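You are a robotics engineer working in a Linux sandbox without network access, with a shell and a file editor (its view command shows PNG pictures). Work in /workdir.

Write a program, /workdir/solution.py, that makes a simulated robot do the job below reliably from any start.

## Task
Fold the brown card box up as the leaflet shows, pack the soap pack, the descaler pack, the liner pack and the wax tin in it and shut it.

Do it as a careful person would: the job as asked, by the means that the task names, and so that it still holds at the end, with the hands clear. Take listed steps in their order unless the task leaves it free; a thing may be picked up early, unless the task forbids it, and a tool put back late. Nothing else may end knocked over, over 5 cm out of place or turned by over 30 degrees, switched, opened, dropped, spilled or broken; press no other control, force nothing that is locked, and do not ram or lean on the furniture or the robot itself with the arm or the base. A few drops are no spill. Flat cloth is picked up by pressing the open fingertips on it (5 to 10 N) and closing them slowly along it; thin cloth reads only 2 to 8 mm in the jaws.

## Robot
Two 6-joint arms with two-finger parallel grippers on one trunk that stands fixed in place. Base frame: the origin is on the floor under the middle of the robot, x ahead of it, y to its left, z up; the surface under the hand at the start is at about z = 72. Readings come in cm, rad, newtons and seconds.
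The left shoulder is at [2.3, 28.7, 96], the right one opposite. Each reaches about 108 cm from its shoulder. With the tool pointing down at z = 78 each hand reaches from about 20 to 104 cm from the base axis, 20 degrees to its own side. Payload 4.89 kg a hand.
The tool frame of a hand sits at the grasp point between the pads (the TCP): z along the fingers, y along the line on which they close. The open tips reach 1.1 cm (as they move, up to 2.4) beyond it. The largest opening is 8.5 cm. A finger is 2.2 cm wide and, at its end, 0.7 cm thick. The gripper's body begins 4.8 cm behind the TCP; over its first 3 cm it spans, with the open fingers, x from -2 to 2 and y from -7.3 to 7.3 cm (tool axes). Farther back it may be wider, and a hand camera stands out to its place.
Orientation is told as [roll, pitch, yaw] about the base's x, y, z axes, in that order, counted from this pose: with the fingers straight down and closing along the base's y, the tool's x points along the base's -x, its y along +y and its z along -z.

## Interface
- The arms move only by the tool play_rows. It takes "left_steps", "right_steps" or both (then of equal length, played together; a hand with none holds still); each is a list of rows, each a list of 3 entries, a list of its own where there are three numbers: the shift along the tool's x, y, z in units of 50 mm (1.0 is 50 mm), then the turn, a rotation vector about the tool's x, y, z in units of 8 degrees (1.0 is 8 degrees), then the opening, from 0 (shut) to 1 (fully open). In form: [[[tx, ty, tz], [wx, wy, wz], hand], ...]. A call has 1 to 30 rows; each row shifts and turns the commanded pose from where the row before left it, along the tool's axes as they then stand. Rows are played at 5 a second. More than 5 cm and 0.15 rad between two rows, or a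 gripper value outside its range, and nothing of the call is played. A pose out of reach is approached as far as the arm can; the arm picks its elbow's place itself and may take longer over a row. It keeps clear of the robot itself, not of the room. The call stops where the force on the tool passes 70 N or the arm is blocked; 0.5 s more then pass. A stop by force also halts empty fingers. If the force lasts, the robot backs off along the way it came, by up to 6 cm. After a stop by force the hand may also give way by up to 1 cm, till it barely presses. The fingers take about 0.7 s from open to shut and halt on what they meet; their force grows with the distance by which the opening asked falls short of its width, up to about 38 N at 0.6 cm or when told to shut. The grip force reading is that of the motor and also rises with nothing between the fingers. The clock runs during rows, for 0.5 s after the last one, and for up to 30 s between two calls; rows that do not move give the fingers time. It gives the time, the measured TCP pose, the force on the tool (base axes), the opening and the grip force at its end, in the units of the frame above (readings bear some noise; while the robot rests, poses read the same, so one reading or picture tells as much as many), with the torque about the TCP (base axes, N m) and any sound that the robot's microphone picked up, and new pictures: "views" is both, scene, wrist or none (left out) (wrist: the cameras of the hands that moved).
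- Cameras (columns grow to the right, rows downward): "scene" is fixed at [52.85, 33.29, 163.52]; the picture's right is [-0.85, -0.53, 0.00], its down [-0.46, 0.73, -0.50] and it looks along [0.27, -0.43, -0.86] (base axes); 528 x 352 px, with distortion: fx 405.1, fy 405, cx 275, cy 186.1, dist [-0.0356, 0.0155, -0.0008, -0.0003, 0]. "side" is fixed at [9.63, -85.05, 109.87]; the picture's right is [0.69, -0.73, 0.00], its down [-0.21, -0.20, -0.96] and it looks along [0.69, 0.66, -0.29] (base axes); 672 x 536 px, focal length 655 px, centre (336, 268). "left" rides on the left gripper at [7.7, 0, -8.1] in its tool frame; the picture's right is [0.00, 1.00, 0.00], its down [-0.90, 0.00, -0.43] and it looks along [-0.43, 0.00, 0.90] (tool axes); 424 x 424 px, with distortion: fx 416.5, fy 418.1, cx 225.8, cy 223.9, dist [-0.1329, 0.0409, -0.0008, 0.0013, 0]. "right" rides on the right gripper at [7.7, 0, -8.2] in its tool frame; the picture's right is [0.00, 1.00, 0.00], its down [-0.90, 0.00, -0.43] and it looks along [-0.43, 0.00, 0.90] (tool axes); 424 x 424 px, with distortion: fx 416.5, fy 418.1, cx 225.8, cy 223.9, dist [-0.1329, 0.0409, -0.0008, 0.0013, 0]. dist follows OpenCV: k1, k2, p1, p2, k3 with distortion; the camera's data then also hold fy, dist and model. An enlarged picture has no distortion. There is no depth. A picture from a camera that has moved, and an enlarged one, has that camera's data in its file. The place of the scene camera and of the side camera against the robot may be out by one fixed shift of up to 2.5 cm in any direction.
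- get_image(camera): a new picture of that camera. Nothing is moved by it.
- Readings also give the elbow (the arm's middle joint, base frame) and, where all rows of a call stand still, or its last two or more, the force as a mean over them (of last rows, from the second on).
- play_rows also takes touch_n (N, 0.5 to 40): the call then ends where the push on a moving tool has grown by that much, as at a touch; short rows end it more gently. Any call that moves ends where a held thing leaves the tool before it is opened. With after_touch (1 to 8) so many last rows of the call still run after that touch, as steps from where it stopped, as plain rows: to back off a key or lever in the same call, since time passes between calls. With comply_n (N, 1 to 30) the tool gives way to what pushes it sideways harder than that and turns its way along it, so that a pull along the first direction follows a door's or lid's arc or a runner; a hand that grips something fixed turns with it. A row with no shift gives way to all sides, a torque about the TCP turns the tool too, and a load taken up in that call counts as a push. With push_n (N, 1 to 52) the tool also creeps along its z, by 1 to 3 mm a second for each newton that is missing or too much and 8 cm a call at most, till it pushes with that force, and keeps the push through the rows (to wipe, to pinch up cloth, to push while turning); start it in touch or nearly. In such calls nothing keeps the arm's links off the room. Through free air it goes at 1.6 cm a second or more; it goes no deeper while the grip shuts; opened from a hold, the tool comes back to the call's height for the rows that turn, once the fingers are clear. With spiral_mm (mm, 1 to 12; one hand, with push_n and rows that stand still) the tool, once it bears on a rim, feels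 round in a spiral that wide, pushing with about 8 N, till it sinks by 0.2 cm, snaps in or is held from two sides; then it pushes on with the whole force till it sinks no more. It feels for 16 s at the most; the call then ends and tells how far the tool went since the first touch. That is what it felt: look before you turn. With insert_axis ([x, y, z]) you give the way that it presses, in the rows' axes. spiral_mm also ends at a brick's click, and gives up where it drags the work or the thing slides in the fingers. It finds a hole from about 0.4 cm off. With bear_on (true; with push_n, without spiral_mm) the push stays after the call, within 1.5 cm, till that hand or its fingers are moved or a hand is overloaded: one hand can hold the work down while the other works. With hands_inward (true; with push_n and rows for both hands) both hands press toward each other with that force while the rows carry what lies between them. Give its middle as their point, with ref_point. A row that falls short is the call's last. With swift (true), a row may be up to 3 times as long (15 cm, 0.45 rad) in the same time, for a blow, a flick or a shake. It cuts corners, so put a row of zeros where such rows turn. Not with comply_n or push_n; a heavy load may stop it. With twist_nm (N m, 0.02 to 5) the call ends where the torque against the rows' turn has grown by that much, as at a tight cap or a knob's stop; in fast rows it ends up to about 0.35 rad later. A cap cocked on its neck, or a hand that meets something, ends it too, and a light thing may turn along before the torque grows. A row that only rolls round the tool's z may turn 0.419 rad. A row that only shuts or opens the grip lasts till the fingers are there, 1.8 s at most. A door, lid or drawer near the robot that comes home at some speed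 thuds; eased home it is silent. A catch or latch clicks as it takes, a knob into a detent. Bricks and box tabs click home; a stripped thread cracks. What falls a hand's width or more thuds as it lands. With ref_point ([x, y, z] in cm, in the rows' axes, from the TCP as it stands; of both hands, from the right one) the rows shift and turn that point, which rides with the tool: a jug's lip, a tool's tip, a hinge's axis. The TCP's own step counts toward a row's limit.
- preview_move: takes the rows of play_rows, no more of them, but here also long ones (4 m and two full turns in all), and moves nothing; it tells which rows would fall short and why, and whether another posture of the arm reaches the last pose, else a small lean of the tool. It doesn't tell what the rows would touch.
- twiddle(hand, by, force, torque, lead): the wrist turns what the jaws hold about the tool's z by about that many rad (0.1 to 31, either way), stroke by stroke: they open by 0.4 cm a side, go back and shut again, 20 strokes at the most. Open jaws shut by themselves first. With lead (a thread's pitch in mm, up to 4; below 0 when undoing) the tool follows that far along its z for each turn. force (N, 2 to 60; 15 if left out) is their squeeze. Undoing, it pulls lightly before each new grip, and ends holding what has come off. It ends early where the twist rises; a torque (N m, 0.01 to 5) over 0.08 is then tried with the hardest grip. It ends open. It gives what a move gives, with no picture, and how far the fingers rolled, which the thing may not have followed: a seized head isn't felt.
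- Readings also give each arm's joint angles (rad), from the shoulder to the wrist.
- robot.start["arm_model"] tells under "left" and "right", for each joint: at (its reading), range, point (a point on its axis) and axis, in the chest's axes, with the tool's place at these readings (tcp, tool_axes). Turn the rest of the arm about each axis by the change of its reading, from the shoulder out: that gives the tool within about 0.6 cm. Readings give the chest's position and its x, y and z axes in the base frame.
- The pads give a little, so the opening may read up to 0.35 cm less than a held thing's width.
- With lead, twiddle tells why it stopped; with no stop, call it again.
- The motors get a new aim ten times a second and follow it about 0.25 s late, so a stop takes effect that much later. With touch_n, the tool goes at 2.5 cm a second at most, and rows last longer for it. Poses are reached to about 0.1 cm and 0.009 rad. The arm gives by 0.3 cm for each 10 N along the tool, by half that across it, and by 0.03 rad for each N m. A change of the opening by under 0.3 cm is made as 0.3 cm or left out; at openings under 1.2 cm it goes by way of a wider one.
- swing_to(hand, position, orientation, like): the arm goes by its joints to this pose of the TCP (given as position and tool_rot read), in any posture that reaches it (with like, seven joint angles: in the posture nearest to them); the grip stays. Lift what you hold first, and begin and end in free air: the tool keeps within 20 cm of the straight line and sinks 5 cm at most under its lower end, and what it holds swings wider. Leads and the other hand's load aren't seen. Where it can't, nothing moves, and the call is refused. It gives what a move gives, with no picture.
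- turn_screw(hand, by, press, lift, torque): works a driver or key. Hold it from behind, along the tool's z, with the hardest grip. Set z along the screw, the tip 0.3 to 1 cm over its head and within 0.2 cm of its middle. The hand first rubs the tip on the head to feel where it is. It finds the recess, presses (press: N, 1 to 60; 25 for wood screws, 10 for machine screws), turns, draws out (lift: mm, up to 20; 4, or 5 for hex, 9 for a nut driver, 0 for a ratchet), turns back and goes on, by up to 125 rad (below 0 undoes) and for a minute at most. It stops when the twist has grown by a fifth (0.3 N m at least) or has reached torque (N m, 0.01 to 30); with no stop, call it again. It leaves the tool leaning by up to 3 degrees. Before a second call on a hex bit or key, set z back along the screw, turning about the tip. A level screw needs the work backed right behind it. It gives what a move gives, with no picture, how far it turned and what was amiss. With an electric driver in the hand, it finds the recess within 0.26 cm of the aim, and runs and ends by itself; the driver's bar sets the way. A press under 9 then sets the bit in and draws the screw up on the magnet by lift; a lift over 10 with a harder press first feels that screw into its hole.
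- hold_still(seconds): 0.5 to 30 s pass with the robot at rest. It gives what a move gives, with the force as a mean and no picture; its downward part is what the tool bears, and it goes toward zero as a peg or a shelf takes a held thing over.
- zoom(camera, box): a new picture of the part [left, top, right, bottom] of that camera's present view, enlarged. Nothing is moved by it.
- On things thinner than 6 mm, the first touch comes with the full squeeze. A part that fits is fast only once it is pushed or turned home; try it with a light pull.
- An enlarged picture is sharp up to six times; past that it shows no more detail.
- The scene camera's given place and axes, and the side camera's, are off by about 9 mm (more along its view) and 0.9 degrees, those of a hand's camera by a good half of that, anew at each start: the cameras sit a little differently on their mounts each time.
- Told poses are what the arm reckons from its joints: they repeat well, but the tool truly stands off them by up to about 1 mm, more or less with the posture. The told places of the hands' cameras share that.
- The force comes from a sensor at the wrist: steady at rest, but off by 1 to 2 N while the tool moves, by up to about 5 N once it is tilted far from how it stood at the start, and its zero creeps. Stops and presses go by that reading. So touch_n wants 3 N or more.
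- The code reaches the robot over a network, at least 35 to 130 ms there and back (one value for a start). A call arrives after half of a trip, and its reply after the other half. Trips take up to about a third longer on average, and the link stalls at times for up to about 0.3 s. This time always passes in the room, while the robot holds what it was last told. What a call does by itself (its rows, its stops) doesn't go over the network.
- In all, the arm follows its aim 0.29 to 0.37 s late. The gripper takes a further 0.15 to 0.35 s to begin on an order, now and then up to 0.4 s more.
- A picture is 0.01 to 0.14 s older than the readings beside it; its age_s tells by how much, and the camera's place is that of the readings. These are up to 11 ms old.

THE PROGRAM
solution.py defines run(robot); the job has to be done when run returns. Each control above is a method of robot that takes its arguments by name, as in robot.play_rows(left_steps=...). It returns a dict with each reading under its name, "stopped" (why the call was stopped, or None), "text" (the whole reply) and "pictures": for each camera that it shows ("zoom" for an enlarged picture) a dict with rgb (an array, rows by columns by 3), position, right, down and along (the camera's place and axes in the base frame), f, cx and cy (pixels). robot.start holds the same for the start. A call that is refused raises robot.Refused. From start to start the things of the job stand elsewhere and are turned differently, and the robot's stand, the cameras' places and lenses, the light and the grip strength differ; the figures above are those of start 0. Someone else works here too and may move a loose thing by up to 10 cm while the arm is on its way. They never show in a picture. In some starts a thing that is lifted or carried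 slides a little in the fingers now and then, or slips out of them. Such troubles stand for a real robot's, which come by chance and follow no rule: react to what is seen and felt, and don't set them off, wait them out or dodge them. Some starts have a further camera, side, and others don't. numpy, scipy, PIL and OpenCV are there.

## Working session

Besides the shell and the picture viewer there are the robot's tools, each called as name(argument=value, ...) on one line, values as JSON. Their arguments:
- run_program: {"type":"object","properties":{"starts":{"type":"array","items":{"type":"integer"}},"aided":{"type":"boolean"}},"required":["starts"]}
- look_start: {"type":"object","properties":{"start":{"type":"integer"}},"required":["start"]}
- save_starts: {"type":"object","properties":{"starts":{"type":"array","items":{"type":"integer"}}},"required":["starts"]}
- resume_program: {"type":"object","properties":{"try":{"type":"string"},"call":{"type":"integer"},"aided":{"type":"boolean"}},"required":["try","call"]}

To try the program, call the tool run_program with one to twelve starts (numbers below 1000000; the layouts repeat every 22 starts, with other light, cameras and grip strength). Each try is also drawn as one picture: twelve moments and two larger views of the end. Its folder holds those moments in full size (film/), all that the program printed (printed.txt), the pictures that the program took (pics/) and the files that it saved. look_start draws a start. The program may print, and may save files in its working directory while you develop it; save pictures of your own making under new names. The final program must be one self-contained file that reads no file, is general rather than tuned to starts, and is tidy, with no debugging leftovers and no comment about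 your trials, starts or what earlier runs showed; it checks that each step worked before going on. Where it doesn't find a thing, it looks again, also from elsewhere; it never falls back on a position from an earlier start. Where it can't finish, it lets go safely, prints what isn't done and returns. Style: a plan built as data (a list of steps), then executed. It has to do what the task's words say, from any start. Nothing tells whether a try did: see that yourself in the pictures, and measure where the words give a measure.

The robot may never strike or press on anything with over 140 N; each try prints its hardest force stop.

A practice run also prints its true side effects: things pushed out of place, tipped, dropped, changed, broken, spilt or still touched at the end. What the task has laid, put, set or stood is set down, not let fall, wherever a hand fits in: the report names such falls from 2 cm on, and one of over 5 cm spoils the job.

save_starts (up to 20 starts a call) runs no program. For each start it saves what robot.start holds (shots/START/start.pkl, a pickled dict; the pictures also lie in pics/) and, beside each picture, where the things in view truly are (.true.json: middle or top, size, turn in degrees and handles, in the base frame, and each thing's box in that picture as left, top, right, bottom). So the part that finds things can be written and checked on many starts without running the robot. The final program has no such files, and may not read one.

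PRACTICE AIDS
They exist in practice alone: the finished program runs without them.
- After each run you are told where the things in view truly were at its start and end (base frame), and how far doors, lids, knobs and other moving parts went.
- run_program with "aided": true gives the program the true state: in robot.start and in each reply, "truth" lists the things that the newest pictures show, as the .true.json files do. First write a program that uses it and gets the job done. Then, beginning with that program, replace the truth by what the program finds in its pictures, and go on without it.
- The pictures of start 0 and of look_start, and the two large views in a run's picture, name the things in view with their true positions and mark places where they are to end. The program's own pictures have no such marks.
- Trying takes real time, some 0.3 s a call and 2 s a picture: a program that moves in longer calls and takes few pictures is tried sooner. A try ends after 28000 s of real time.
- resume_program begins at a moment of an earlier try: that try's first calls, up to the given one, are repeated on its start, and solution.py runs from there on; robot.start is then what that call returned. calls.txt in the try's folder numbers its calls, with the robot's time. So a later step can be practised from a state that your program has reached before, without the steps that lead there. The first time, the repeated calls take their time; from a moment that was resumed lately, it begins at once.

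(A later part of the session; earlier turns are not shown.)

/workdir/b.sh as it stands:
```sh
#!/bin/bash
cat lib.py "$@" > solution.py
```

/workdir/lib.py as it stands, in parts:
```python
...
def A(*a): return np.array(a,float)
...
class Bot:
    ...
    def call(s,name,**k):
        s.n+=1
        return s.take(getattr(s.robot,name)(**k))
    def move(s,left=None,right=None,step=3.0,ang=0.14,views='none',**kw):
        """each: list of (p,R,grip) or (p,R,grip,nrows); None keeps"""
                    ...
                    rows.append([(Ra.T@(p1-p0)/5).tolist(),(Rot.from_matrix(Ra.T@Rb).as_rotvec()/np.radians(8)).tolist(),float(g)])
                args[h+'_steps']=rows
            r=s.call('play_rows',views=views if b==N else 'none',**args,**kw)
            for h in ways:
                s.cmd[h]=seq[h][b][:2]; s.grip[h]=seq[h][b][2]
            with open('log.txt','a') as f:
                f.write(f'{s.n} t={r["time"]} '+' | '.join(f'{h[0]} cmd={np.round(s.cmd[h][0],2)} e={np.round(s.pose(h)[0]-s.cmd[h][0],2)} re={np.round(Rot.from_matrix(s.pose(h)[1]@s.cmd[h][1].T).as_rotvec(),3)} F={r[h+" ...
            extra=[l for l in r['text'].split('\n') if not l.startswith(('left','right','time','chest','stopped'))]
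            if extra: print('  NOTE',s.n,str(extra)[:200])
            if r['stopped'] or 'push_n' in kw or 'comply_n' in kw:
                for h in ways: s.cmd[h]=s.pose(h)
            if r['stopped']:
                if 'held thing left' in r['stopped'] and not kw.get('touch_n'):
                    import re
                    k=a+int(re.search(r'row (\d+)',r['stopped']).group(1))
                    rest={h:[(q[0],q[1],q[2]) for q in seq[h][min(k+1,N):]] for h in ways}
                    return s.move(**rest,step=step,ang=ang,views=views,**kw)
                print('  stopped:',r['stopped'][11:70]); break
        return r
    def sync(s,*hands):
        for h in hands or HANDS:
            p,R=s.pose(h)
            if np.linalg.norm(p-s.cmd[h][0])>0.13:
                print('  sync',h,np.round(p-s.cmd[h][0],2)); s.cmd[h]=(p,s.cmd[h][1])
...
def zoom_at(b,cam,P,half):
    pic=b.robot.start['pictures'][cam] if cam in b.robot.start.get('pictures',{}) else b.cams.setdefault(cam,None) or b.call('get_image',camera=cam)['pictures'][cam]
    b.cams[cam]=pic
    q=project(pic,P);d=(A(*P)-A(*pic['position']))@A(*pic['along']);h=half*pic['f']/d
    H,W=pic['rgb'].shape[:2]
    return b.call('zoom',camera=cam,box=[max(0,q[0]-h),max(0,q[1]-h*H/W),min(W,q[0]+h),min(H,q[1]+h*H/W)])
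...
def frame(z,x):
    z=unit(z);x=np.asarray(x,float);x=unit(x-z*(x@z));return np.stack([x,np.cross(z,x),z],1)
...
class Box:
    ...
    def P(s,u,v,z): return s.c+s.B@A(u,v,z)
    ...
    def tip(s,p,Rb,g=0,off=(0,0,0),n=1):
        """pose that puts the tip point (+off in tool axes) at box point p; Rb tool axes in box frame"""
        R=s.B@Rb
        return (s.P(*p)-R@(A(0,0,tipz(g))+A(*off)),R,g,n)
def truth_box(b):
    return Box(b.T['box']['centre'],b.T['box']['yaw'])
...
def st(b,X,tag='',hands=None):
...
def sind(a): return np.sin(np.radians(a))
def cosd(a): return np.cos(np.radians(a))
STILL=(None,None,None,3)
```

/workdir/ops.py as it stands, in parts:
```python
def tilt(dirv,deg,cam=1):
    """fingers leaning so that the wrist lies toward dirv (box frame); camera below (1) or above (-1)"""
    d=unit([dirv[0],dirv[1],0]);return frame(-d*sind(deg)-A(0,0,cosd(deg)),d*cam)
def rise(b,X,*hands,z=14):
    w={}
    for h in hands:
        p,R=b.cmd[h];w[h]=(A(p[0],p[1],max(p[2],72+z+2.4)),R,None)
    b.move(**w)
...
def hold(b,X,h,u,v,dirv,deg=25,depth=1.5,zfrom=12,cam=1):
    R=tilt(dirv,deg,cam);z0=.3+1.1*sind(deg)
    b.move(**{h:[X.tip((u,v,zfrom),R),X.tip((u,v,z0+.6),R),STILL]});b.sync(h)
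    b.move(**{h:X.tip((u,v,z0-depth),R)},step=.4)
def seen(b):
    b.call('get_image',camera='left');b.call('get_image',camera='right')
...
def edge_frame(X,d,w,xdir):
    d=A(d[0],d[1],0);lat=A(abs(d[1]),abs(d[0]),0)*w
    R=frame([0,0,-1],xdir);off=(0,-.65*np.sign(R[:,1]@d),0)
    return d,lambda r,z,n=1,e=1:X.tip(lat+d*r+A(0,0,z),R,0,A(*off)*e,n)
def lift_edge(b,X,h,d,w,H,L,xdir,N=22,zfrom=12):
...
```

View /workdir/v/a.png

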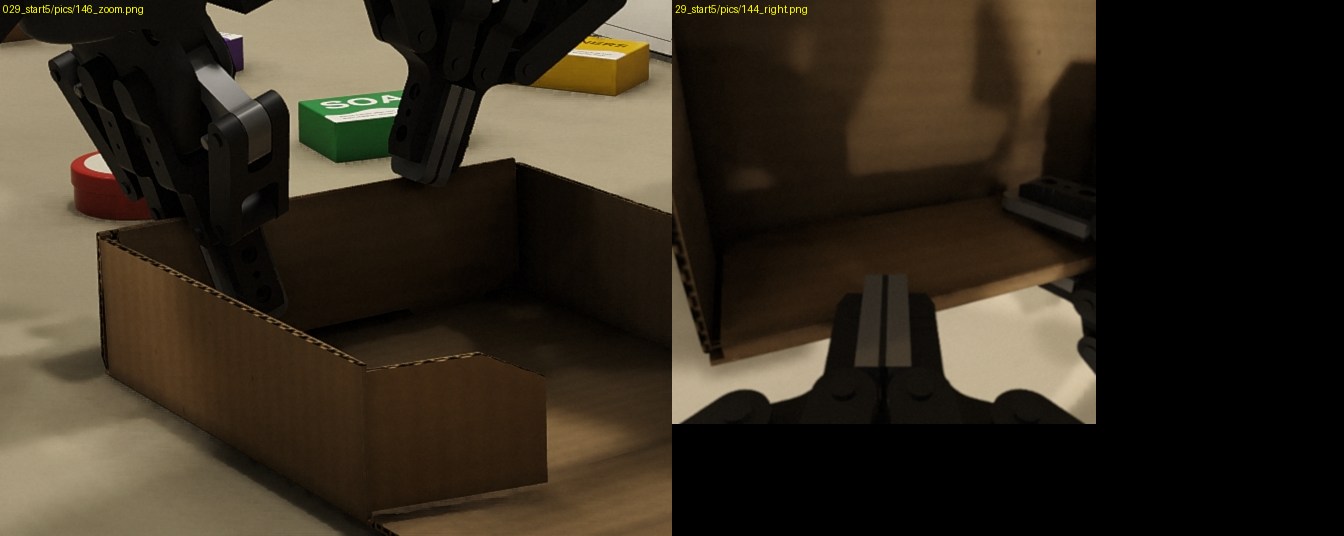

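```bash
cd /workdir; cat > e1.py <<'EOF'
def run(robot):
    b=Bot(robot);seen(b);X=truth_box(b);b.watch=['left','right'];b.grip['left']=0;b.grip['right']=0
    G=lambda u,z,t,gap,n=1:(*X.tip((u,-8.1,z),frame([sind(t),0,-cosd(t)],[1,0,0]),0)[:2],gap/8.5,n)
    b.move(left=[G(0,2.2,0,1.4,5),G(3,1.2,-20,1.4),STILL],step=.6,views='wrist');st(b,X,'tilted')
    rise(b,X,'right',z=8)
    R=frame([sind(20),0,-cosd(20)],[0,1,0])
    Q=lambda z,v=-7.3,n=1:X.tip((-4,v,z+.65*sind(20)),R,0,n=n)
    b.move(right=[Q(9,2),Q(8),Q(6.2),STILL]);b.sync('right')
    for z in (5.2,4.9):
        b.move(right=[Q(z,n=2),STILL],views='wrist');st(b,X,f'z {z}')
    b.move(left=[G(3,1.2,-20,0,10)],views='wrist');st(b,X,'pinch')
    for z in (4.6,4.3,4,3.7):
        b.move(right=[Q(z,n=2),STILL],views='wrist');st(b,X,f'z {z}')
    zoom_at(b,'side',X.P(0,-8,4),12)
    b.move(right=[Q(9),Q(12,5)],views='wrist');st(b,X,'up')
    b.move(left=[G(3,1.8,-20,7,8),G(3,12,-20,7)],views='wrist');st(b,X,'rel')
    zoom_at(b,'side',X.P(0,-8,4),12)
EOF
./b.sh ops.py e1.py
```

```text
(no output)
```

resume_program(try="026_start5", call=102, aided=true)

```text
start 5: the program ran to its end; ended at 245 s after 17 calls; force stops 0; side effects: none; picture: runs/030_start5/film.png
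truly, at the start (base frame, cm): brown card box middle [74.7, -9.5, 72.1], turned 164.0 degrees; soap pack middle [77.5, 20.5, 73.0], turned -8.0 degrees; brown card box inside top [74.7, -9.6, 72.3], turned 164.0 degrees; descaler pack middle [76.7, 40.3, 72.9], turned 112.0 degrees; liner pack middle [92.8, 26.4, 73.0], turned -61.0 degrees; wax tin middle [63.1, 17.7, 72.9], turned -90.0 degrees; brown card box right side middle [64.0, -6.5, 72.1], turned to 0.0 degrees (shut 90.0, open 0.0); brown card box right back ear middle [61.1, -16.9, 72.1], turned to 0.0 degrees (shut 90.0, open 0.0); brown card box right front ear middle [67.0, 4.1, 72.1], turned to -0.0 degrees (shut 90.0, open 0.0); lift rod middle [73.5, 54.7, 82.8], turned -90.0 degrees; brown card box back wall middle [71.8, -20.0, 72.1], turned to -0.0 degrees (shut 90.0, open 0.0); brown card box right lid wing middle [59.2, -27.5, 72.1], turned to 0.0 degrees (shut 90.0, open 0.0); yellow tray middle [54.6, 57.0, 73.4], turned -90.0 degrees; brown card box front wall middle [77.7, 1.0, 72.1], turned to -0.0 degrees (shut 90.0, open 0.0); brown card box wall top middle [78.4, 3.7, 72.1], turned to -0.0 degrees (shut 90.0, open 0.0); brown card box lid middle [69.0, -29.9, 72.1], turned to 0.0 degrees (shut 90.0, open 0.0)
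truly, at the end (base frame, cm): brown card box middle [60.9, -9.9, 72.2], turned -179.0 degrees; soap pack middle [77.5, 20.5, 73.0], turned -8.0 degrees; brown card box inside top [60.9, -10.0, 72.3], turned -179.0 degrees; descaler pack middle [76.7, 40.3, 72.9], turned 112.0 degrees; liner pack middle [92.8, 26.4, 73.0], turned -61.0 degrees; wax tin middle [63.1, 17.7, 72.9], turned -90.0 degrees; brown card box wall top middle [60.8, -1.7, 77.1], turned to 81.4 degrees (shut 90.0, open 0.0); brown card box right front ear middle [55.0, -1.8, 74.7], turned to 89.6 degrees (shut 90.0, open 0.0); brown card box left back ear middle [67.1, -18.6, 74.6], turned to 74.1 degrees (shut 90.0, open 0.0); brown card box inner wall middle [60.8, -2.1, 74.7], turned to 97.7 degrees (shut 90.0, open 0.0); brown card box front wall middle [60.8, -1.4, 74.6], turned to 89.5 degrees (shut 90.0, open 0.0); brown card box left side middle [69.6, -9.7, 74.6], turned to 88.9 degrees (shut 90.0, open 0.0); brown card box right side middle [52.2, -10.0, 74.6], turned to 88.9 degrees (shut 90.0, open 0.0); brown card box left front ear middle [66.6, -1.7, 74.7], turned to 89.6 degrees (shut 90.0, open 0.0); brown card box back wall middle [61.1, -20.7, 72.2], turned to -0.0 degrees (shut 90.0, open 0.0); brown card box right back ear middle [55.0, -18.7, 74.6], turned to 74.6 degrees (shut 90.0, open 0.0)
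truly, parts that move: brown card box right side turns from 90 (shut) to 0 (open) degrees: 0 at the start, 0 to 88.9 on the way, 88.9 at the end; brown card box right back ear turns from 90 (shut) to 0 (open) degrees: 0 at the start, 0 to 74.7 on the way, 74.6 at the end; brown card box right front ear turns from 90 (shut) to 0 (open) degrees: -0 at the start, -0 to 90 on the way, 89.6 at the end; brown card box back wall turns from 90 (shut) to 0 (open) degrees: -0 at the start, -1.5 to -0 on the way, -0 at the end; brown card box right lid wing turns from 90 (shut) to 0 (open) degrees: 0 at the start, 0 to 0 on the way, 0 at the end; brown card box front wall turns from 90 (shut) to 0 (open) degrees: -0 at the start, -0 to 90.6 on the way, 89.5 at the end; brown card box wall top turns from 90 (shut) to 0 (open) degrees: -0 at the start, -0 to 82.9 on the way, 81.4 at the end; brown card box lid turns from 90 (shut) to 0 (open) degrees: 0 at the start, -0.5 to 0 on the way, -0.5 at the end
[3] tilted |l [ 3.1 -8.1  0.9] F[-2  3  2] g=1.44 |r [0.1 5.  0.7] F[ 3  1 42] g=0.0 fw=91 iw=122 lbe=74 ls=88 rbe=75 rfe=90 rs=88 wt=54 [0.  0.  0.1] -179.0 0
  sync right [-0.25  0.12 -0.92]
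[6] z 5.2 |l [ 3.  -8.3  0.9] F[-2 -2  1] g=1.44 |r [-3.8 -7.3  5.4] F[10  5 25] g=0.0 fw=89 iw=103 lfe=90 wt=71 [-0.  -0.4  0.2] -180.0 0
[7] z 4.9 |l [ 3.  -8.3  0.9] F[-2 -2  1] g=1.44 |r [-3.9 -7.3  5.3] F[10  5 30] g=0.0  [-0.1 -0.4  0.2] -180.0 0
[8] pinch |l [ 3.  -8.4  0.8] F[-3 -5  1] g=0.92 |r [-4.  -7.3  5.4] F[ 8  6 30] g=0.0 iw=109 [-0.3 -0.3  0.2] -179.0 0
[9] z 4.6 |l [ 2.9 -8.4  0.8] F[-4 -5  1] g=0.92 |r [-4.  -7.3  5.3] F[ 8  8 36] g=0.0  [-0.3 -0.3  0.2] -179.0 0
[10] z 4.3 |l [ 2.9 -8.4  0.8] F[-5 -5  1] g=0.97 |r [-4.  -7.3  5.3] F[10  7 43] g=0.0 iw=107 wt=74 [-0.3 -0.3  0.2] -179.0 0
[11] z 4 |l [ 2.9 -8.4  0.8] F[-6 -5  1] g=0.97 |r [-4.  -7.3  5.3] F[10  9 48] g=0.0 iw=104 wt=76 [-0.4 -0.4  0.2] -178.0 0
  NOTE 12 ['heard: click, click']
[12] z 3.7 |l [ 2.9 -8.4  0.8] F[-6 -6  1] g=0.97 |r [-4.  -7.3  5.2] F[10 10 53] g=0.0 iw=98 wt=82 [-0.4 -0.4  0.2] -178.0 0
[15] up |l [ 3.  -8.2  0.9] F[0 0 2] g=0.92 |r [-4.   4.9 11.3] F[ 0 -1  1] g=0.0  [-0.1 -0.1  0.2] -179.0 0
[16] rel |l [ 3.2 -8.2 12.4] F[0 0 1] g=7.08 |r [-4.   5.  11.3] F[0 0 0] g=0.0 wt=81 [-0.1 -0.1  0.2] -179.0 0
```

```bash
cd /workdir
tail -3 runs/030_start5/calls.txt
cat >> ops.py <<'EOF'
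def fold_flat(b,X,h,d,w,H,L,xdir,zend=.3,wait=0,rc=None):
    P=lift_edge(b,X,h,d,w,H,L,xdir)
    rc=rc or .68*L
    b.move(**{h:[P(H+L-.4,1),P(H+.6*L,1.6),P(H+.35,rc)]},step=.6,views='wrist');st(b,X,'90')
    b.move(**{h:[P(H+rc*cosd(c),.4+rc*sind(c)) for c in np.linspace(100,165,7)]+[STILL]},step=.6,views='wrist');st(b,X,'165')
    b.move(**{h:[P(H-rc,zend),STILL]},step=.3,views='wrist');st(b,X,'flat')
    if wait: b.call('hold_still',seconds=wait)
    b.move(**{h:[P(H-rc,2),P(H-1,L+1.5),P(H+1,12)]},step=1.5,views='wrist');st(b,X,'rel')
EOF
cat > e1.py <<'EOF'
def ear2(b,X,h,s,e,xdir):
    R=frame([0,0,-1],xdir)
    P=lambda a,z=2.2,r=4.2:X.tip((s*(8.4-r*sind(a)),e*(8.02+r*cosd(a)),z),R,0)
    b.move(**{h:[P(35,12),P(35),STILL]});b.sync(h)
    b.move(**{h:[P(a) for a in np.linspace(45,160,10)]+[STILL]},step=1.2,views='wrist');st(b,X,'ear')
    b.move(**{h:[P(168),STILL]},step=1.2,views='wrist');st(b,X,'ear')
    b.move(**{h:[P(a) for a in np.linspace(150,50,5)]+[P(50,12)]},step=2,views='wrist');st(b,X,'rel')
def run(robot):
    b=Bot(robot);seen(b);X=truth_box(b);b.watch=['right'];b.grip['left']=0;b.grip['right']=0
    b.move(right=X.tip((0,18,14),frame([0,0,-1],[0,1,0]),0))
    hold(b,X,'left',0,-3,(0,-1),deg=25,depth=1.2)
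    ear2(b,X,'right',1,1,[0,1,0])
    ear2(b,X,'right',-1,1,[0,1,0])
    rise(b,X,'left');seen(b);X=truth_box(b)
    b.move(right=X.tip((13,23,14),frame([0,0,-1],[0,1,0]),0))
    hold(b,X,'left',-4,22.8,(0,-1),deg=32,depth=2.2)
    fold_flat(b,X,'right',(1,0),22.8,8.05,4.05,[0,1,0],zend=.3)
    b.move(right=X.tip((6,36,16),frame([0,0,-1],[0,1,0]),0))
    rise(b,X,'left');seen(b);X=truth_box(b)
    hold(b,X,'left',4,22.8,(0,-1),deg=32,depth=2.2)
    b.move(right=X.tip((-13,36,16),frame([0,0,-1],[0,1,0]),0))
    fold_flat(b,X,'right',(-1,0),22.8,8.05,4.05,[0,1,0],zend=-1.2)
    b.move(right=X.tip((-10,36,16),frame([0,0,-1],[0,1,0]),0))
    rise(b,X,'left');seen(b);X=truth_box(b)
    hold(b,X,'left',0,17,(0,-1),deg=32,depth=2.2)
    fold_flat(b,X,'right',(0,1),0,29.1,4.0,[-1,0,0],zend=.3,wait=10)
    rise(b,X,'left','right');seen(b);st(b,X,'end')
    zoom_at(b,'side',X.P(0,12,4),22)
EOF
./b.sh ops.py e1.py
```

```text
117 240.0 s play_rows
118 244.9 s play_rows
119 245.0 s zoom
```

resume_program(try="030_start5", call=118, aided=true)

```text
start 5: the program ran to its end; ended at 403 s after 75 calls; force stops 0; side effects: none; picture: runs/031_start5/film.png
truly, at the start (base frame, cm): brown card box middle [74.7, -9.5, 72.1], turned 164.0 degrees; soap pack middle [77.5, 20.5, 73.0], turned -8.0 degrees; brown card box inside top [74.7, -9.6, 72.3], turned 164.0 degrees; descaler pack middle [76.7, 40.3, 72.9], turned 112.0 degrees; liner pack middle [92.8, 26.4, 73.0], turned -61.0 degrees; wax tin middle [63.1, 17.7, 72.9], turned -90.0 degrees; brown card box right side middle [64.0, -6.5, 72.1], turned to 0.0 degrees (shut 90.0, open 0.0); brown card box right back ear middle [61.1, -16.9, 72.1], turned to 0.0 degrees (shut 90.0, open 0.0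); brown card box right front ear middle [67.0, 4.1, 72.1], turned to -0.0 degrees (shut 90.0, open 0.0); lift rod middle [73.5, 54.7, 82.8], turned -90.0 degrees; brown card box back wall middle [71.8, -20.0, 72.1], turned to -0.0 degrees (shut 90.0, open 0.0); brown card box right lid wing middle [59.2, -27.5, 72.1], turned to 0.0 degrees (shut 90.0, open 0.0); yellow tray middle [54.6, 57.0, 73.4], turned -90.0 degrees; brown card box front wall middle [77.7, 1.0, 72.1], turned to -0.0 degrees (shut 90.0, open 0.0); brown card box wall top middle [78.4, 3.7, 72.1], turned to -0.0 degrees (shut 90.0, open 0.0); brown card box lid middle [69.0, -29.9, 72.1], turned to 0.0 degrees (shut 90.0, open 0.0)
truly, at the end (base frame, cm): brown card box middle [61.5, -9.8, 72.2], turned -178.0 degrees; soap pack middle [77.5, 20.5, 73.0], turned -8.0 degrees; brown card box inside top [61.5, -10.0, 72.3], turned -178.0 degrees; descaler pack middle [76.7, 40.3, 72.9], turned 112.0 degrees; liner pack middle [92.8, 26.4, 73.0], turned -61.0 degrees; wax tin middle [63.1, 17.7, 72.9], turned -90.0 degrees; brown card box lid flap middle [62.5, -41.0, 72.2], turned to 0.0 degrees (shut 90.0, open 0.0); brown card box lid middle [62.2, -31.1, 72.1], turned to 0.0 degrees (shut 90.0, open 0.0); brown card box left lid wing middle [70.2, -31.1, 74.0], turned to 96.3 degrees (shut 90.0, open 0.0); brown card box back wall middle [61.8, -20.7, 72.2], turned to -0.0 degrees (shut 90.0, open 0.0); brown card box right lid wing middle [54.0, -31.6, 74.0], turned to 90.8 degrees (shut 90.0, open 0.0); brown card box left back ear middle [67.7, -17.4, 74.7], turned to 96.6 degrees (shut 90.0, open 0.0); brown card box right back ear middle [55.8, -17.8, 74.7], turned to 96.4 degrees (shut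 90.0, open 0.0); cloth clip middle [71.3, -50.0, 73.0], turned -90.0 degrees; swivel fork middle [78.8, -47.5, 74.2], turned -90.0 degrees; brown card box left side middle [70.2, -9.6, 74.6], turned to 88.7 degrees (shut 90.0, open 0.0)
truly, parts that move: brown card box right side turns from 90 (shut) to 0 (open) degrees: 0 at the start, 0 to 88.9 on the way, 88.7 at the end; brown card box right back ear turns from 90 (shut) to 0 (open) degrees: 0 at the start, 0 to 172 on the way, 96.4 at the end; brown card box right front ear turns from 90 (shut) to 0 (open) degrees: -0 at the start, -0 to 90 on the way, 89.9 at the end; brown card box back wall turns from 90 (shut) to 0 (open) degrees: -0 at the start, -1.5 to -0 on the way, -0 at the end; brown card box right lid wing turns from 90 (shut) to 0 (open) degrees: 0 at the start, 0 to 171.8 on the way, 90.8 at the end; brown card box front wall turns from 90 (shut) to 0 (open) degrees: -0 at the start, -0 to 90.6 on the way, 89.5 at the end; brown card box wall top turns from 90 (shut) to 0 (open) degrees: -0 at the start, -0 to 82.9 on the way, 81.3 at the end; brown card box lid turns from 90 (shut) to 0 (open) degrees: 0 at the start, -0.5 to 0.1 on the way, 0 at the end
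  sync right [-0.07  0.02  0.11]
[7] ear |r [6.7 4.2 2.2] F[-7  5  0] g=0.0 fw=90 iw=98 lbe=74 lfe=90 ls=89 rbe=172 rfe=90 rs=89 wt=81 [0.  0.  0.1] -180.0 0
[8] ear |r [7.2 4.  2.3] F[-9  4  0] g=0.0  [ 0.3 -0.   0.1] 178.0 0
[9] rel |r [ 5.2 10.7 12. ] F[0 0 0] g=0.0 rbe=96 [ 0.3 -0.   0.1] 178.0 0
[11] ear |r [-6.8  4.1  2.1] F[6 4 2] g=0.0 lbe=172 [-0.2  0.   0.1] -180.0 0
[12] ear |r [-7.2  3.9  2.2] F[11  2  4] g=0.0  [-0.5  0.   0.1] -178.0 0
[13] rel |r [-5.2 10.7 11.9] F[0 0 0] g=0.0 lbe=97 [-0.5  0.   0.1] -178.0 0
  sync left [ 0.01 -0.05  0.13]
[23] up |r [12.3 22.8  1.2] F[18  2  0] g=0.0 rlw=17 [-0.1  0.   0.2] -178.0 0
[24] up |r [11.7 22.8  2.3] F[20  1  7] g=0.0 rlw=35 [-0.1  0.   0.2] -178.0 0
[25] up |r [10.3 22.8  3.5] F[14  1 14] g=0.0 rlw=61 [-0.3  0.   0.2] -178.0 0
[26] rel |r [13.6 22.8  1. ] F[0 0 0] g=0.0 rlw=28 [-0.3  0.   0.2] -178.0 0
[27] 90 |r [ 9.2 22.8  2.7] F[ 4  1 -2] g=0.0 rlw=89 [-0.5  0.   0.2] -178.0 0
[28] 165 |r [ 6.  22.8  1.4] F[1 0 5] g=0.0 rlw=151 [-0.5  0.   0.2] -178.0 0
[29] flat |r [ 5.8 22.8  0.6] F[-2  0  6] g=0.0 rlw=172 [-0.5  0.   0.2] -178.0 0
[30] rel |r [ 9.7 22.8 12. ] F[ 0  0 -1] g=0.0 rlw=91 [-0.5  0.   0.2] -178.0 0
[41] up |r [-12.3  22.8   1.7] F[-19   0   3] g=0.0 llw=25 [0.  0.  0.2] -178.0 0
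[42] up |r [-11.5  22.8   2.8] F[-15   1   7] g=0.0 llw=44 [0.  0.  0.2] -178.0 0
[43] up |r [-10.2  22.8   3.7] F[-10   1  11] g=0.0 llw=67 [0.  0.  0.2] -178.0 0
[44] rel |r [-13.5  22.9   1.1] F[0 0 0] g=0.0 llw=31 [0.  0.  0.2] -178.0 0
[45] 90 |r [-9.1 22.8  2.7] F[-4  0 -2] g=0.0 llw=97 [0.  0.  0.2] -178.0 0
[46] 165 |r [-6.  22.8  1.4] F[0 1 5] g=0.0 llw=156 [0.  0.  0.2] -178.0 0
[47] flat |r [-6.  22.8  0.5] F[10  2 39] g=0.0 llw=172 [0.  0.  0.2] -178.0 0
[48] rel |r [-9.7 22.8 12. ] F[ 0  1 -1] g=0.0 llw=96 [0.  0.  0.2] -178.0 0
  sync right [ 2.47 -0.17 12.02]
[62] up |r [-1.6 30.8  1.2] F[ 0  1 -1] g=0.0  [0.  0.1 0.2] -178.0 0
[63] up |r [-1.8 30.3  2.1] F[ 0  1 -1] g=0.0  [0.  0.1 0.2] -178.0 0
[64] up |r [-2.1 29.7  2.9] F[ 0  1 -1] g=0.0  [0.  0.1 0.2] -178.0 0
[65] rel |r [-0.4 33.8  1. ] F[0 0 0] g=0.0  [0.  0.1 0.2] -178.0 0
[66] 90 |r [-2.1 29.7  2.6] F[0 1 0] g=0.0  [0.  0.1 0.2] -178.0 0
[67] 165 |r [-3.2 27.   1. ] F[0 1 0] g=0.0  [0.  0.1 0.2] -178.0 0
[68] flat |r [-3.2 26.9  0.3] F[0 1 2] g=0.0  [0.  0.1 0.2] -178.0 0
[70] rel |r [-1.8 30.4 11.9] F[ 1  0 -1] g=0.0  [0.  0.1 0.2] -178.0 0
[73] end |r [-1.9 30.3 13.8] F[ 0  1 -1] g=0.0  [ 0.1 -0.   0.2] -178.0 0
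```

```bash
cd /workdir; sed -n '38,56p' runs/031_start5/log.txt | cut -c1-330; cat runs/031_start5/calls.txt | tail -32 | tr '\n' ';'
```

```text
44 t=333.2 l cmd=[ 58.35 -31.45  72.72] e=[ 0.14 -0.02  2.19] re=[-0.021 -0.012 -0.003] F=[-5.3, 5.3, 35.4] | r cmd=[ 75.94 -32.11  75.4 ] e=[-0.01 -0.07  0.07] re=[0.    0.    0.001] F=[-0.4, -0.4, 0.0] []
45 t=335.8 l cmd=[ 58.35 -31.45  72.72] e=[ 0.14 -0.02  2.19] re=[-0.019 -0.012 -0.003] F=[-5.8, 5.5, 35.8] | r cmd=[ 71.44 -32.27  77.15] e=[ 0.08  0.04 -0.04] re=[ 0.    -0.003  0.   ] F=[3.9, -0.2, -2.1] []
46 t=338.7 l cmd=[ 58.35 -31.45  72.72] e=[ 0.14 -0.03  2.19] re=[-0.02  -0.012 -0.003] F=[-5.2, 4.8, 35.0] | r cmd=[ 68.43 -32.38  75.51] e=[-0.   -0.    0.27] re=[ 0.    -0.002  0.002] F=[0.1, -0.8, 4.6] []
47 t=341.7 l cmd=[ 58.35 -31.45  72.72] e=[ 0.14 -0.03  2.19] re=[-0.02  -0.015 -0.001] F=[-3.2, 3.6, 33.6] | r cmd=[ 68.34 -32.38  73.2 ] e=[0.04 0.01 1.73] re=[-0.002 -0.002  0.002] F=[-9.6, -2.4, 39.2] []
48 t=344.6 l cmd=[ 58.35 -31.45  72.72] e=[ 0.15 -0.03  2.2 ] re=[-0.02  -0.012 -0.002] F=[-5.5, 5.1, 35.1] | r cmd=[ 72.09 -32.25  86.4 ] e=[ 0.04 -0.04  0.03] re=[0.    0.    0.001] F=[-0.1, -0.6, -0.7] []
49 t=346.4 l cmd=[ 58.35 -31.45  72.72] e=[ 0.15 -0.03  2.19] re=[-0.019 -0.012 -0.003] F=[-5.1, 5.5, 35.6] | r cmd=[ 72.85 -45.43  90.4 ] e=[ 0.04 -0.04  0.08] re=[0.002 0.    0.001] F=[-0.3, -0.1, -0.7] []
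50 t=348.3 l cmd=[ 58.35 -31.45  88.4 ] e=[ 0.02 -0.05  0.1 ] re=[-0.001 -0.003 -0.001] F=[0.5, -0.5, -2.5] | r cmd=[ 72.85 -45.43  90.4 ] e=[ 0.05 -0.04 -0.06] re=[-0.     0.002  0.001] F=[0.0, -0.5, -0.3] []
53 t=351.2 l cmd=[ 62.15 -25.52  75.52] e=[ 0.01 -0.03  0.06] re=[-0.001 -0.003 -0.001] F=[0.7, -0.3, -2.0] | r cmd=[ 72.85 -45.43  90.4 ] e=[ 0.03 -0.07 -0.06] re=[0.    0.    0.001] F=[0.0, -0.3, -0.1] []
54 t=353.4 l cmd=[ 62.15 -25.52  72.72] e=[ 0.01 -0.    2.17] re=[-0.017 -0.01  -0.001] F=[-9.2, 6.0, 36.4] | r cmd=[ 72.85 -45.43  90.4 ] e=[-0.03 -0.01  0.02] re=[0.    0.    0.001] F=[-0.2, -0.5, -0.2] []
55 t=356.1 l cmd=[ 62.15 -25.52  72.72] e=[ 0.01 -0.    2.17] re=[-0.017 -0.01  -0.003] F=[-9.2, 6.1, 36.5] | r cmd=[ 62.81 -44.53  75.4 ] e=[ 2.47 -0.17 12.02] re=[-0.005  0.003 -0.391] F=[-0.1, -0.6, -0.6] []
56 t=362.9 l cmd=[ 62.15 -25.52  72.72] e=[ 0.02 -0.    2.17] re=[-0.017 -0.01  -0.003] F=[-9.0, 5.7, 36.7] | r cmd=[ 63.1  -44.37  75.8 ] e=[ 0.32  0.65 -0.03] re=[-0.005  0.003 -0.391] F=[-0.3, -0.2, 0.2] []
57 t=364.4 l cmd=[ 62.15 -25.52  72.72] e=[ 0.02 -0.01  2.17] re=[-0.017 -0.01  -0.003] F=[-8.2, 5.4, 36.0] | r cmd=[ 62.81 -44.33  74.25] e=[0.43 0.72 0.36] re=[-0.005  0.003 -0.391] F=[-0.5, -1.0, 9.9] []
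58 t=366.8 l cmd=[ 62.16 -25.92  72.72] e=[0.02 0.36 2.18] re=[-0.006 -0.008 -0.   ] F=[-9.8, 15.2, 37.4] | r cmd=[ 62.75 -42.63  74.25] e=[1.01 0.42 0.41] re=[-0.012 -0.    -0.393] F=[-2.3, -6.7, 11.4] []
59 t=368.5 l cmd=[ 62.17 -26.22  72.72] e=[0.15 0.41 2.16] re=[-0.006 -0.01   0.001] F=[-8.4, 16.4, 36.7] | r cmd=[ 62.73 -42.21  74.25] e=[1.19 0.39 0.39] re=[-0.012 -0.    -0.393] F=[-2.7, -6.3, 10.9] []
60 t=370.2 l cmd=[ 62.18 -26.54  72.72] e=[0.27 0.4  2.17] re=[-0.005 -0.012  0.002] F=[-5.3, 16.8, 35.5] | r cmd=[ 62.72 -41.76  74.25] e=[1.39 0.4  0.41] re=[-0.013 -0.002 -0.392] F=[-2.0, -6.7, 10.6] []
61 t=372.0 l cmd=[ 62.2  -26.84  72.72] e=[0.31 0.45 2.16] re=[-0.003 -0.014  0.003] F=[-3.5, 17.8, 35.7] | r cmd=[ 62.7  -41.34  74.25] e=[1.55 0.36 0.42] re=[-0.012 -0.002 -0.392] F=[-2.3, -6.6, 10.5] []
62 t=373.5 l cmd=[ 62.2  -26.84  72.72] e=[0.35 0.35 2.18] re=[-0.006 -0.015  0.002] F=[-3.0, 15.2, 35.3] | r cmd=[ 62.69 -41.05  75.68] e=[ 1.62  0.53 -0.11] re=[-0.005  0.003 -0.391] F=[0.1, -0.9, -0.9] []
63 t=375.1 l cmd=[ 62.2  -26.84  72.72] e=[0.35 0.35 2.18] re=[-0.006 -0.015  0.002] F=[-2.7, 15.2, 35.7] | r cmd=[ 62.67 -40.58  76.61] e=[ 1.76  0.53 -0.1 ] re=[-0.005  0.003 -0.391] F=[-0.2, -0.8, -0.7] []
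64 t=377.0 l cmd=[ 62.18 -26.44  72.72] e=[ 0.36 -0.02  2.18] re=[-0.019 -0.018  0.001] F=[-0.1, 4.4, 33.5] | r cmd=[ 62.65 -39.82  77.38] e=[ 2.06  0.43 -0.08] re=[-0.005  0.003 -0.391] F=[-0.1, -0.7, -0.8] []
162 333.2 s play_rows;163 335.8 s play_rows;164 338.7 s play_rows;165 341.7 s play_rows;166 344.6 s play_rows;167 346.4 s play_rows;168 348.3 s play_rows;169 348.4 s get_image;170 348.5 s get_image;171 351.2 s play_rows;172 353.4 s play_rows;173 356.1 s play_rows;174 362.9 s play_rows;175 364.4 s play_rows;176 366.8 s play_rows;177 368.5 s play_rows;178 370.2 s play_rows;179 372.0 s play_rows;180 373.5 s play_rows;181 375.1 s play_rows;182 377.0 s play_rows;183 379.4 s play_rows;184 381.9 s play_rows;185 384.9 s play_rows;186 386.8 s play_rows;187 397.4 s hold_still;188 400.4 s play_rows;189 402.3 s play_rows;190 402.4 s get_image;191 402.5 s get_image;192 402.7 s get_image;193 402.8 s zoom;
```

View /workdir/runs/031_start5/film.png

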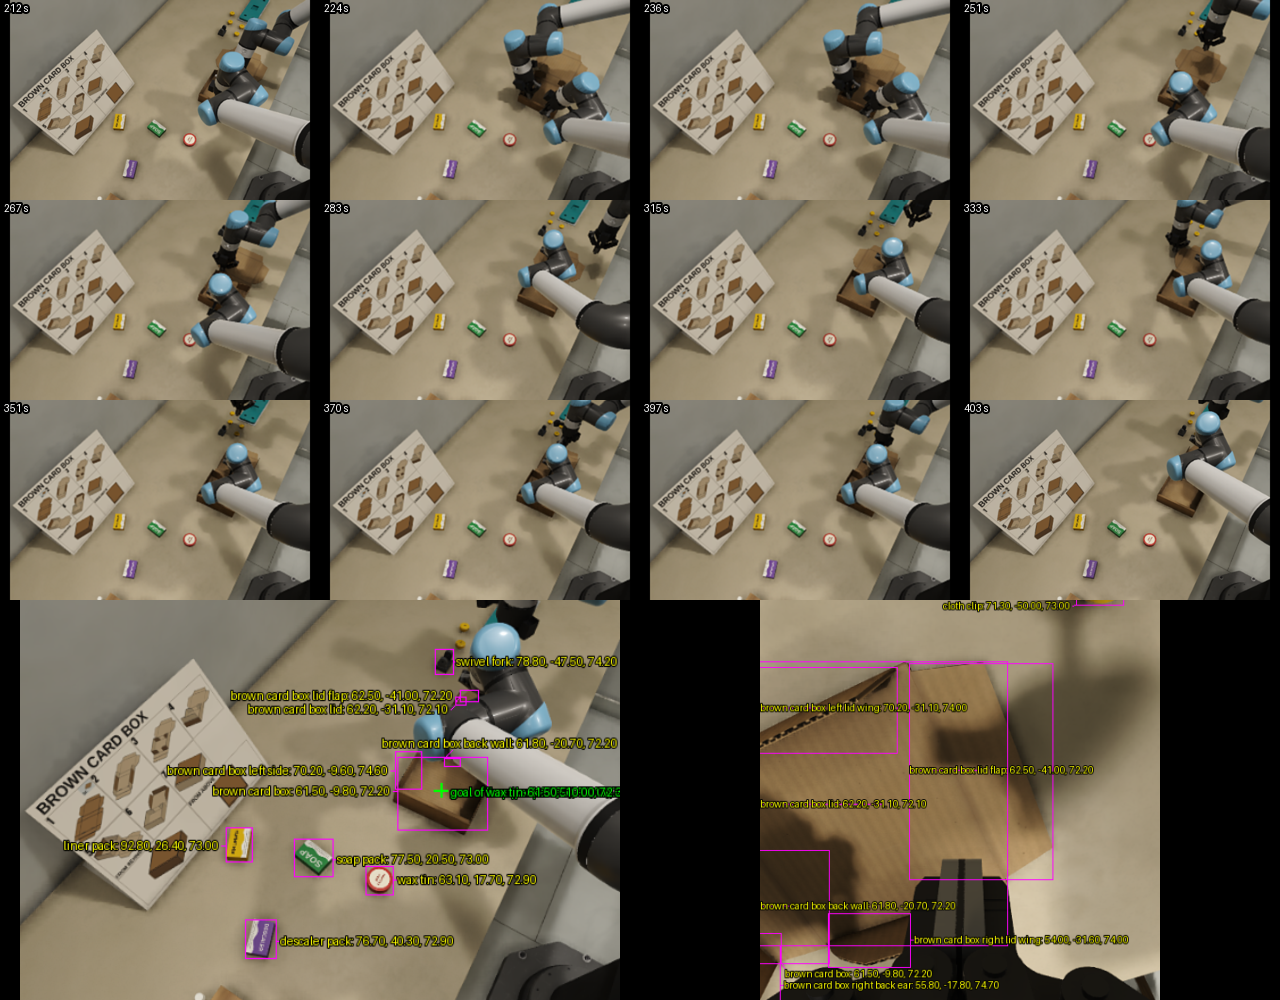

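```bash
cd /workdir; cat > e1.py <<'EOF'
def run(robot):
    b=Bot(robot);seen(b);X=truth_box(b);b.watch=['right'];b.grip['left']=0;b.grip['right']=0
    d,P=edge_frame(X,(0,1),0,[-1,0,0])
    r=b.move(right=[P(34.1,12),P(34.1,1),STILL]);print(r['text'])
    print({k:v for k,v in r.items() if k not in('pictures','truth','text')})
    print(robot.start.get('arm_model'))
EOF
./b.sh ops.py e1.py
```

```text
(no output)
```

resume_program(try="031_start5", call=172, aided=true)

```text
start 5: the program ran to its end; ended at 356 s after 3 calls; force stops 0; side effects: refill box lid is still touched; picture: runs/032_start5/film.png
truly, at the start (base frame, cm): brown card box middle [74.7, -9.5, 72.1], turned 164.0 degrees; soap pack middle [77.5, 20.5, 73.0], turned -8.0 degrees; brown card box inside top [74.7, -9.6, 72.3], turned 164.0 degrees; descaler pack middle [76.7, 40.3, 72.9], turned 112.0 degrees; liner pack middle [92.8, 26.4, 73.0], turned -61.0 degrees; wax tin middle [63.1, 17.7, 72.9], turned -90.0 degrees; brown card box right side middle [64.0, -6.5, 72.1], turned to 0.0 degrees (shut 90.0, open 0.0); brown card box right back ear middle [61.1, -16.9, 72.1], turned to 0.0 degrees (shut 90.0, open 0.0); brown card box right front ear middle [67.0, 4.1, 72.1], turned to -0.0 degrees (shut 90.0, open 0.0); lift rod middle [73.5, 54.7, 82.8], turned -90.0 degrees; brown card box back wall middle [71.8, -20.0, 72.1], turned to -0.0 degrees (shut 90.0, open 0.0); brown card box right lid wing middle [59.2, -27.5, 72.1], turned to 0.0 degrees (shut 90.0, open 0.0); yellow tray middle [54.6, 57.0, 73.4], turned -90.0 degrees; brown card box front wall middle [77.7, 1.0, 72.1], turned to -0.0 degrees (shut 90.0, open 0.0); brown card box wall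 top middle [78.4, 3.7, 72.1], turned to -0.0 degrees (shut 90.0, open 0.0); brown card box lid middle [69.0, -29.9, 72.1], turned to 0.0 degrees (shut 90.0, open 0.0)
truly, at the end (base frame, cm): brown card box middle [61.6, -9.8, 72.2], turned -178.0 degrees; soap pack middle [77.5, 20.5, 73.0], turned -8.0 degrees; descaler pack middle [76.7, 40.3, 72.9], turned 112.0 degrees; liner pack middle [92.8, 26.4, 73.0], turned -61.0 degrees; wax tin middle [63.1, 17.7, 72.9], turned -90.0 degrees; brown card box back wall middle [62.0, -20.7, 72.1], turned to -0.1 degrees (shut 90.0, open 0.0); brown card box lid middle [62.3, -31.0, 72.1], turned to 0.1 degrees (shut 90.0, open 0.0); brown card box left lid wing middle [70.3, -31.1, 74.0], turned to 96.3 degrees (shut 90.0, open 0.0); brown card box right back ear middle [55.9, -17.8, 74.7], turned to 96.4 degrees (shut 90.0, open 0.0); brown card box left back ear middle [67.8, -17.3, 74.7], turned to 96.6 degrees (shut 90.0, open 0.0); brown card box right lid wing middle [54.1, -31.6, 74.0], turned to 90.9 degrees (shut 90.0, open 0.0); brown card box lid flap middle [62.6, -40.9, 72.2], turned to 0.2 degrees (shut 90.0, open 0.0); cloth clip middle [71.3, -50.0, 73.0], turned -90.0 degrees; brown card box right side middle [52.9, -10.1, 74.6], turned to 88.7 degrees (shut 90.0, open 0.0); brown card box left side middle [70.3, -9.5, 74.6], turned to 88.7 degrees (shut 90.0, open 0.0); swivel fork middle [78.8, -47.5, 74.2], turned -90.0 degrees
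truly, parts that move: brown card box right side turns from 90 (shut) to 0 (open) degrees: 0 at the start, 0 to 88.9 on the way, 88.7 at the end; brown card box right back ear turns from 90 (shut) to 0 (open) degrees: 0 at the start, 0 to 172 on the way, 96.4 at the end; brown card box right front ear turns from 90 (shut) to 0 (open) degrees: -0 at the start, -0 to 89.9 on the way, 89.9 at the end; brown card box back wall turns from 90 (shut) to 0 (open) degrees: -0 at the start, -0.1 to -0 on the way, -0.1 at the end; brown card box right lid wing turns from 90 (shut) to 0 (open) degrees: 0 at the start, 0 to 171.8 on the way, 90.9 at the end; brown card box front wall turns from 90 (shut) to 0 (open) degrees: -0 at the start, -0 to 89.5 on the way, 89.5 at the end; brown card box wall top turns from 90 (shut) to 0 (open) degrees: -0 at the start, -0 to 81.4 on the way, 81.3 at the end; brown card box lid turns from 90 (shut) to 0 (open) degrees: 0 at the start, 0 to 0.1 on the way, 0.1 at the end
, -0.0005], [-0.001, 0.0005, 1.0]]
{'stopped': None, 'time': 356.4, 'left_position': [62.15, -25.54, 74.88], 'left_tool_rot': [0.011, -0.576, -1.545], 'left_force': [-9.1, 5.8, 36.3], 'left_moment': [0.02, 0.28, -0.01], 'left_finger_gap': 0.0, 'left_gripper_force': 24.2, 'left_joint angles': [0.6, 1.066, 0.0, 1.199, 2.635, 1.121, -0.853], 'left_elbow': [36.31, 20.4, 116.61], 'right_position': [65.24, -44.62, 87.37], 'right_tool_rot': [0.0, -0.002, 2.793], 'right_force': [0.4, -0.6, 0.0], 'right_moment': [0.1, 0.04, -0.03], 'right_finger_gap': 0.0, 'right_gripper_force': 26.9, 'right_joint angles': [-0.272, 0.401, 0.0, 1.815, 2.213, 1.571, -3.065], 'right_elbow': [22.21, -45.8, 135.09], 'right hand out of reach, approached as far as the arm can': 'row 10 (row 10: joint 6 at its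 end (1 is at the shoulder); short by 0.8 cm and 0.122 rad)', "right joints allow a turn about the tool's z of": [6.109, 0.0], 'chest position': [-0.09, 0.03, 96.01], 'chest axes': [[1.0, 0.0, 0.001], [0.0, 1.0, -0.0005], [-0.001, 0.0005, 1.0]]}
{'left': {'at': [-0.10297, -0.10612, 0.0, 1.99317, 1.88862, 1.57097, -0.10263], 'range': [[-2.96706, 2.96706], [-1.65806, 1.95477], [0.0, 0.0], [0.03491, 2.86234], [-1.15192, 4.76475], [-2.96706, 2.96706], [-3.05433, 3.05433]], 'point': [[6.0, 42.0, 0.0], [7.42, 28.27, 0.0], [7.42, 28.27, 0.0], [1.59, 40.84, 42.26], [38.65, 44.67, 30.07], [39.96, 32.04, 30.07], [49.92, 33.07, 20.08]], 'axis': [[0.0, 0.0, -1.0], [-0.1029, 0.9947, 0.0], [0.0, 0.0, 0.0], [-0.1029, 0.9947, 0.0], [0.1029, -0.9947, 0.0], [0.9947, 0.1029, 0.0016], [-0.0016, -0.0003, 1.0]], 'slides': [False, False, False, False, False, False, False], 'tcp': [49.94, 33.07, 5.88], 'tool_axes': [[-1.0, -0.0003, -0.0016], [-0.0003, 1.0, 0.0003], [0.0016, 0.0003, -1.0]]}, 'right': {'at': [0.39392, 0.26773, 0.0, 1.54339, 1.81183, 1.5701, 0.39514], 'range': [[-2.96706, 2.96706], [-1.65806, 1.95477], [0.0, 0.0], [0.03491, 2.86234], [-1.15192, 4.76475], [-2.96706, 2.96706], [-3.05433, 3.05433]], 'point': [[6.0, -42.0, 0.0], [0.7, -29.26, 0.0], [0.7, -29.26, 0.0], [16.11, -37.04, 40.99], [51.27, -22.43, 31.66], [46.4, -10.7, 31.66], [55.64, -6.85, 21.67]], 'axis': [[0.0, 0.0, 1.0], [-0.3838, 0.9234, 0.0], [0.0, 0.0, 0.0], [-0.3838, 0.9234, 0.0], [0.3838, -0.9234, 0.0], [-0.9234, -0.3838, -0.0008], [0.0004, 0.001, -1.0]], 'slides': [False, False, False, False, False, False, False], 'tcp': [55.64, -6.84, 7.46], 'tool_axes': [[-1.0, 0.0012, -0.0004], [0.0012, 1.0, 0.001], [0.0004, 0.001, -1.0]]}}
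```

```bash
cd /workdir
python3 - <<'EOF'
s=open('lib.py').read()
s=s.replace("""            if extra: print('  NOTE',s.n,str(extra)[:200])
""","""            if extra: print('  NOTE',s.n,str(extra)[:200])
            for k in r:
                if 'out of reach' in k: raise RuntimeError(k+' '+r[k])
""")
open('lib.py','w').write(s)
EOF
cat >> ops.py <<'EOF'
def lid_pt(phi,th,s,n=0):
    """(v,z) of a point s along the lid, n outward of its mid plane"""
    a=phi+th
    return A(8.4+4.9*cosd(phi)+s*cosd(a)+n*sind(a),.15+4.9*sind(phi)+s*sind(a)-n*cosd(a))
def lid_lift(b,X,h):
    def G(phi,gap,up=0,n=1):
        v,z=lid_pt(phi,0,15.7,-1.2-up)
        p,R,_,_=X.tip((0,v,z),frame([0,sind(phi),-cosd(phi)],[1,0,0]),0)
        return p,R,gap/8.5,n
    b.move(**{h:[G(0,4,10),G(0,4),STILL]});b.sync(h)
    b.move(**{h:[G(0,0,0,7)]},views='wrist');st(b,X,'pinched')
    b.move(**{h:[G(a,0) for a in range(5,46,5)]+[STILL]},views='wrist');st(b,X,'lifted')
    b.move(**{h:[G(a,0) for a in range(40,24,-5)]+[G(25,4,0,5),G(25,4,6)]},views='wrist');st(b,X,'rel')
def pusher(X,t=48):
    R=frame([0,-sind(t),-cosd(t)],[0,-1,0])
    def Q(phi,th,s=13,extra=0,n=1,u=0):
        a=phi+th;nrm=A(0,sind(a),-cosd(a))
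        v,z=lid_pt(phi,th,s,.15+1.1*abs(R[:,0]@nrm)+extra)
        return X.tip((u,v,z),R,0,n=n)
    return Q,R
EOF
cat > e1.py <<'EOF'
def run(robot):
    b=Bot(robot);seen(b);X=truth_box(b);b.watch=['right'];b.grip['left']=0;b.grip['right']=0
    p,R=b.cmd['left'];b.cmd['left']=(p-A(0,0,2.2),R)
    fold_flat(b,X,'right',(0,1),0,29.1,4.0,[1,0,0],zend=.3,wait=10)
    b.cmd['left']=(p,R)
    rise(b,X,'left','right');seen(b);X=truth_box(b);st(b,X,'end')
    R=tilt((0,-1),35,-1);z0=5.2+1.1*sind(35)
    b.move(left=[X.tip((0,-7.3,15),R),X.tip((0,-7.3,z0+.6),R),STILL]);b.sync('left')
    b.move(left=X.tip((0,-7.3,z0-1.2),R),step=.4,views='wrist');b.watch=['left','right'];st(b,X,'held')
    lid_lift(b,X,'right')
    zoom_at(b,'side',X.P(0,12,4),22)
    Q,R=pusher(X)
    b.move(right=[X.tip((0,33,20),R),X.tip((0,33,2.5),R),X.tip((0,27,2.5),R),STILL],views='wrist');b.sync('right');st(b,X,'under')
    b.move(right=[Q(a,0) for a in range(20,61,5)],step=1.5,views='wrist');st(b,X,'60')
    b.move(right=[Q(a,0) for a in range(65,91,5)]+[STILL],step=1.5,views='wrist');st(b,X,'90')
    zoom_at(b,'side',X.P(0,4,8),22)
    for th in (15,30,45,60):
        b.move(right=[Q(90,a) for a in (th-10,th-5,th)]+[STILL],step=1.5,views='wrist');st(b,X,f'th {th}')
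    zoom_at(b,'side',X.P(0,4,8),22)
    p,R=b.cmd['left'];b.move(left=[(p+A(0,0,2),R,None),(p+X.B@A(0,-8,6),R,None)],views='wrist');st(b,X,'holder off')
    for th in (70,75,80,85,90,92):
        b.move(right=[Q(88,th+2,n=2)]+[STILL],step=.5,views='both');st(b,X,f'th {th}')
    zoom_at(b,'side',X.P(0,4,8),22)
    b.move(right=[Q(88,92,extra=4),Q(88,92,extra=15)],step=1,views='both');st(b,X,'off')
    zoom_at(b,'side',X.P(0,4,8),22)
EOF
./b.sh ops.py e1.py
```

```text
(no output)
```

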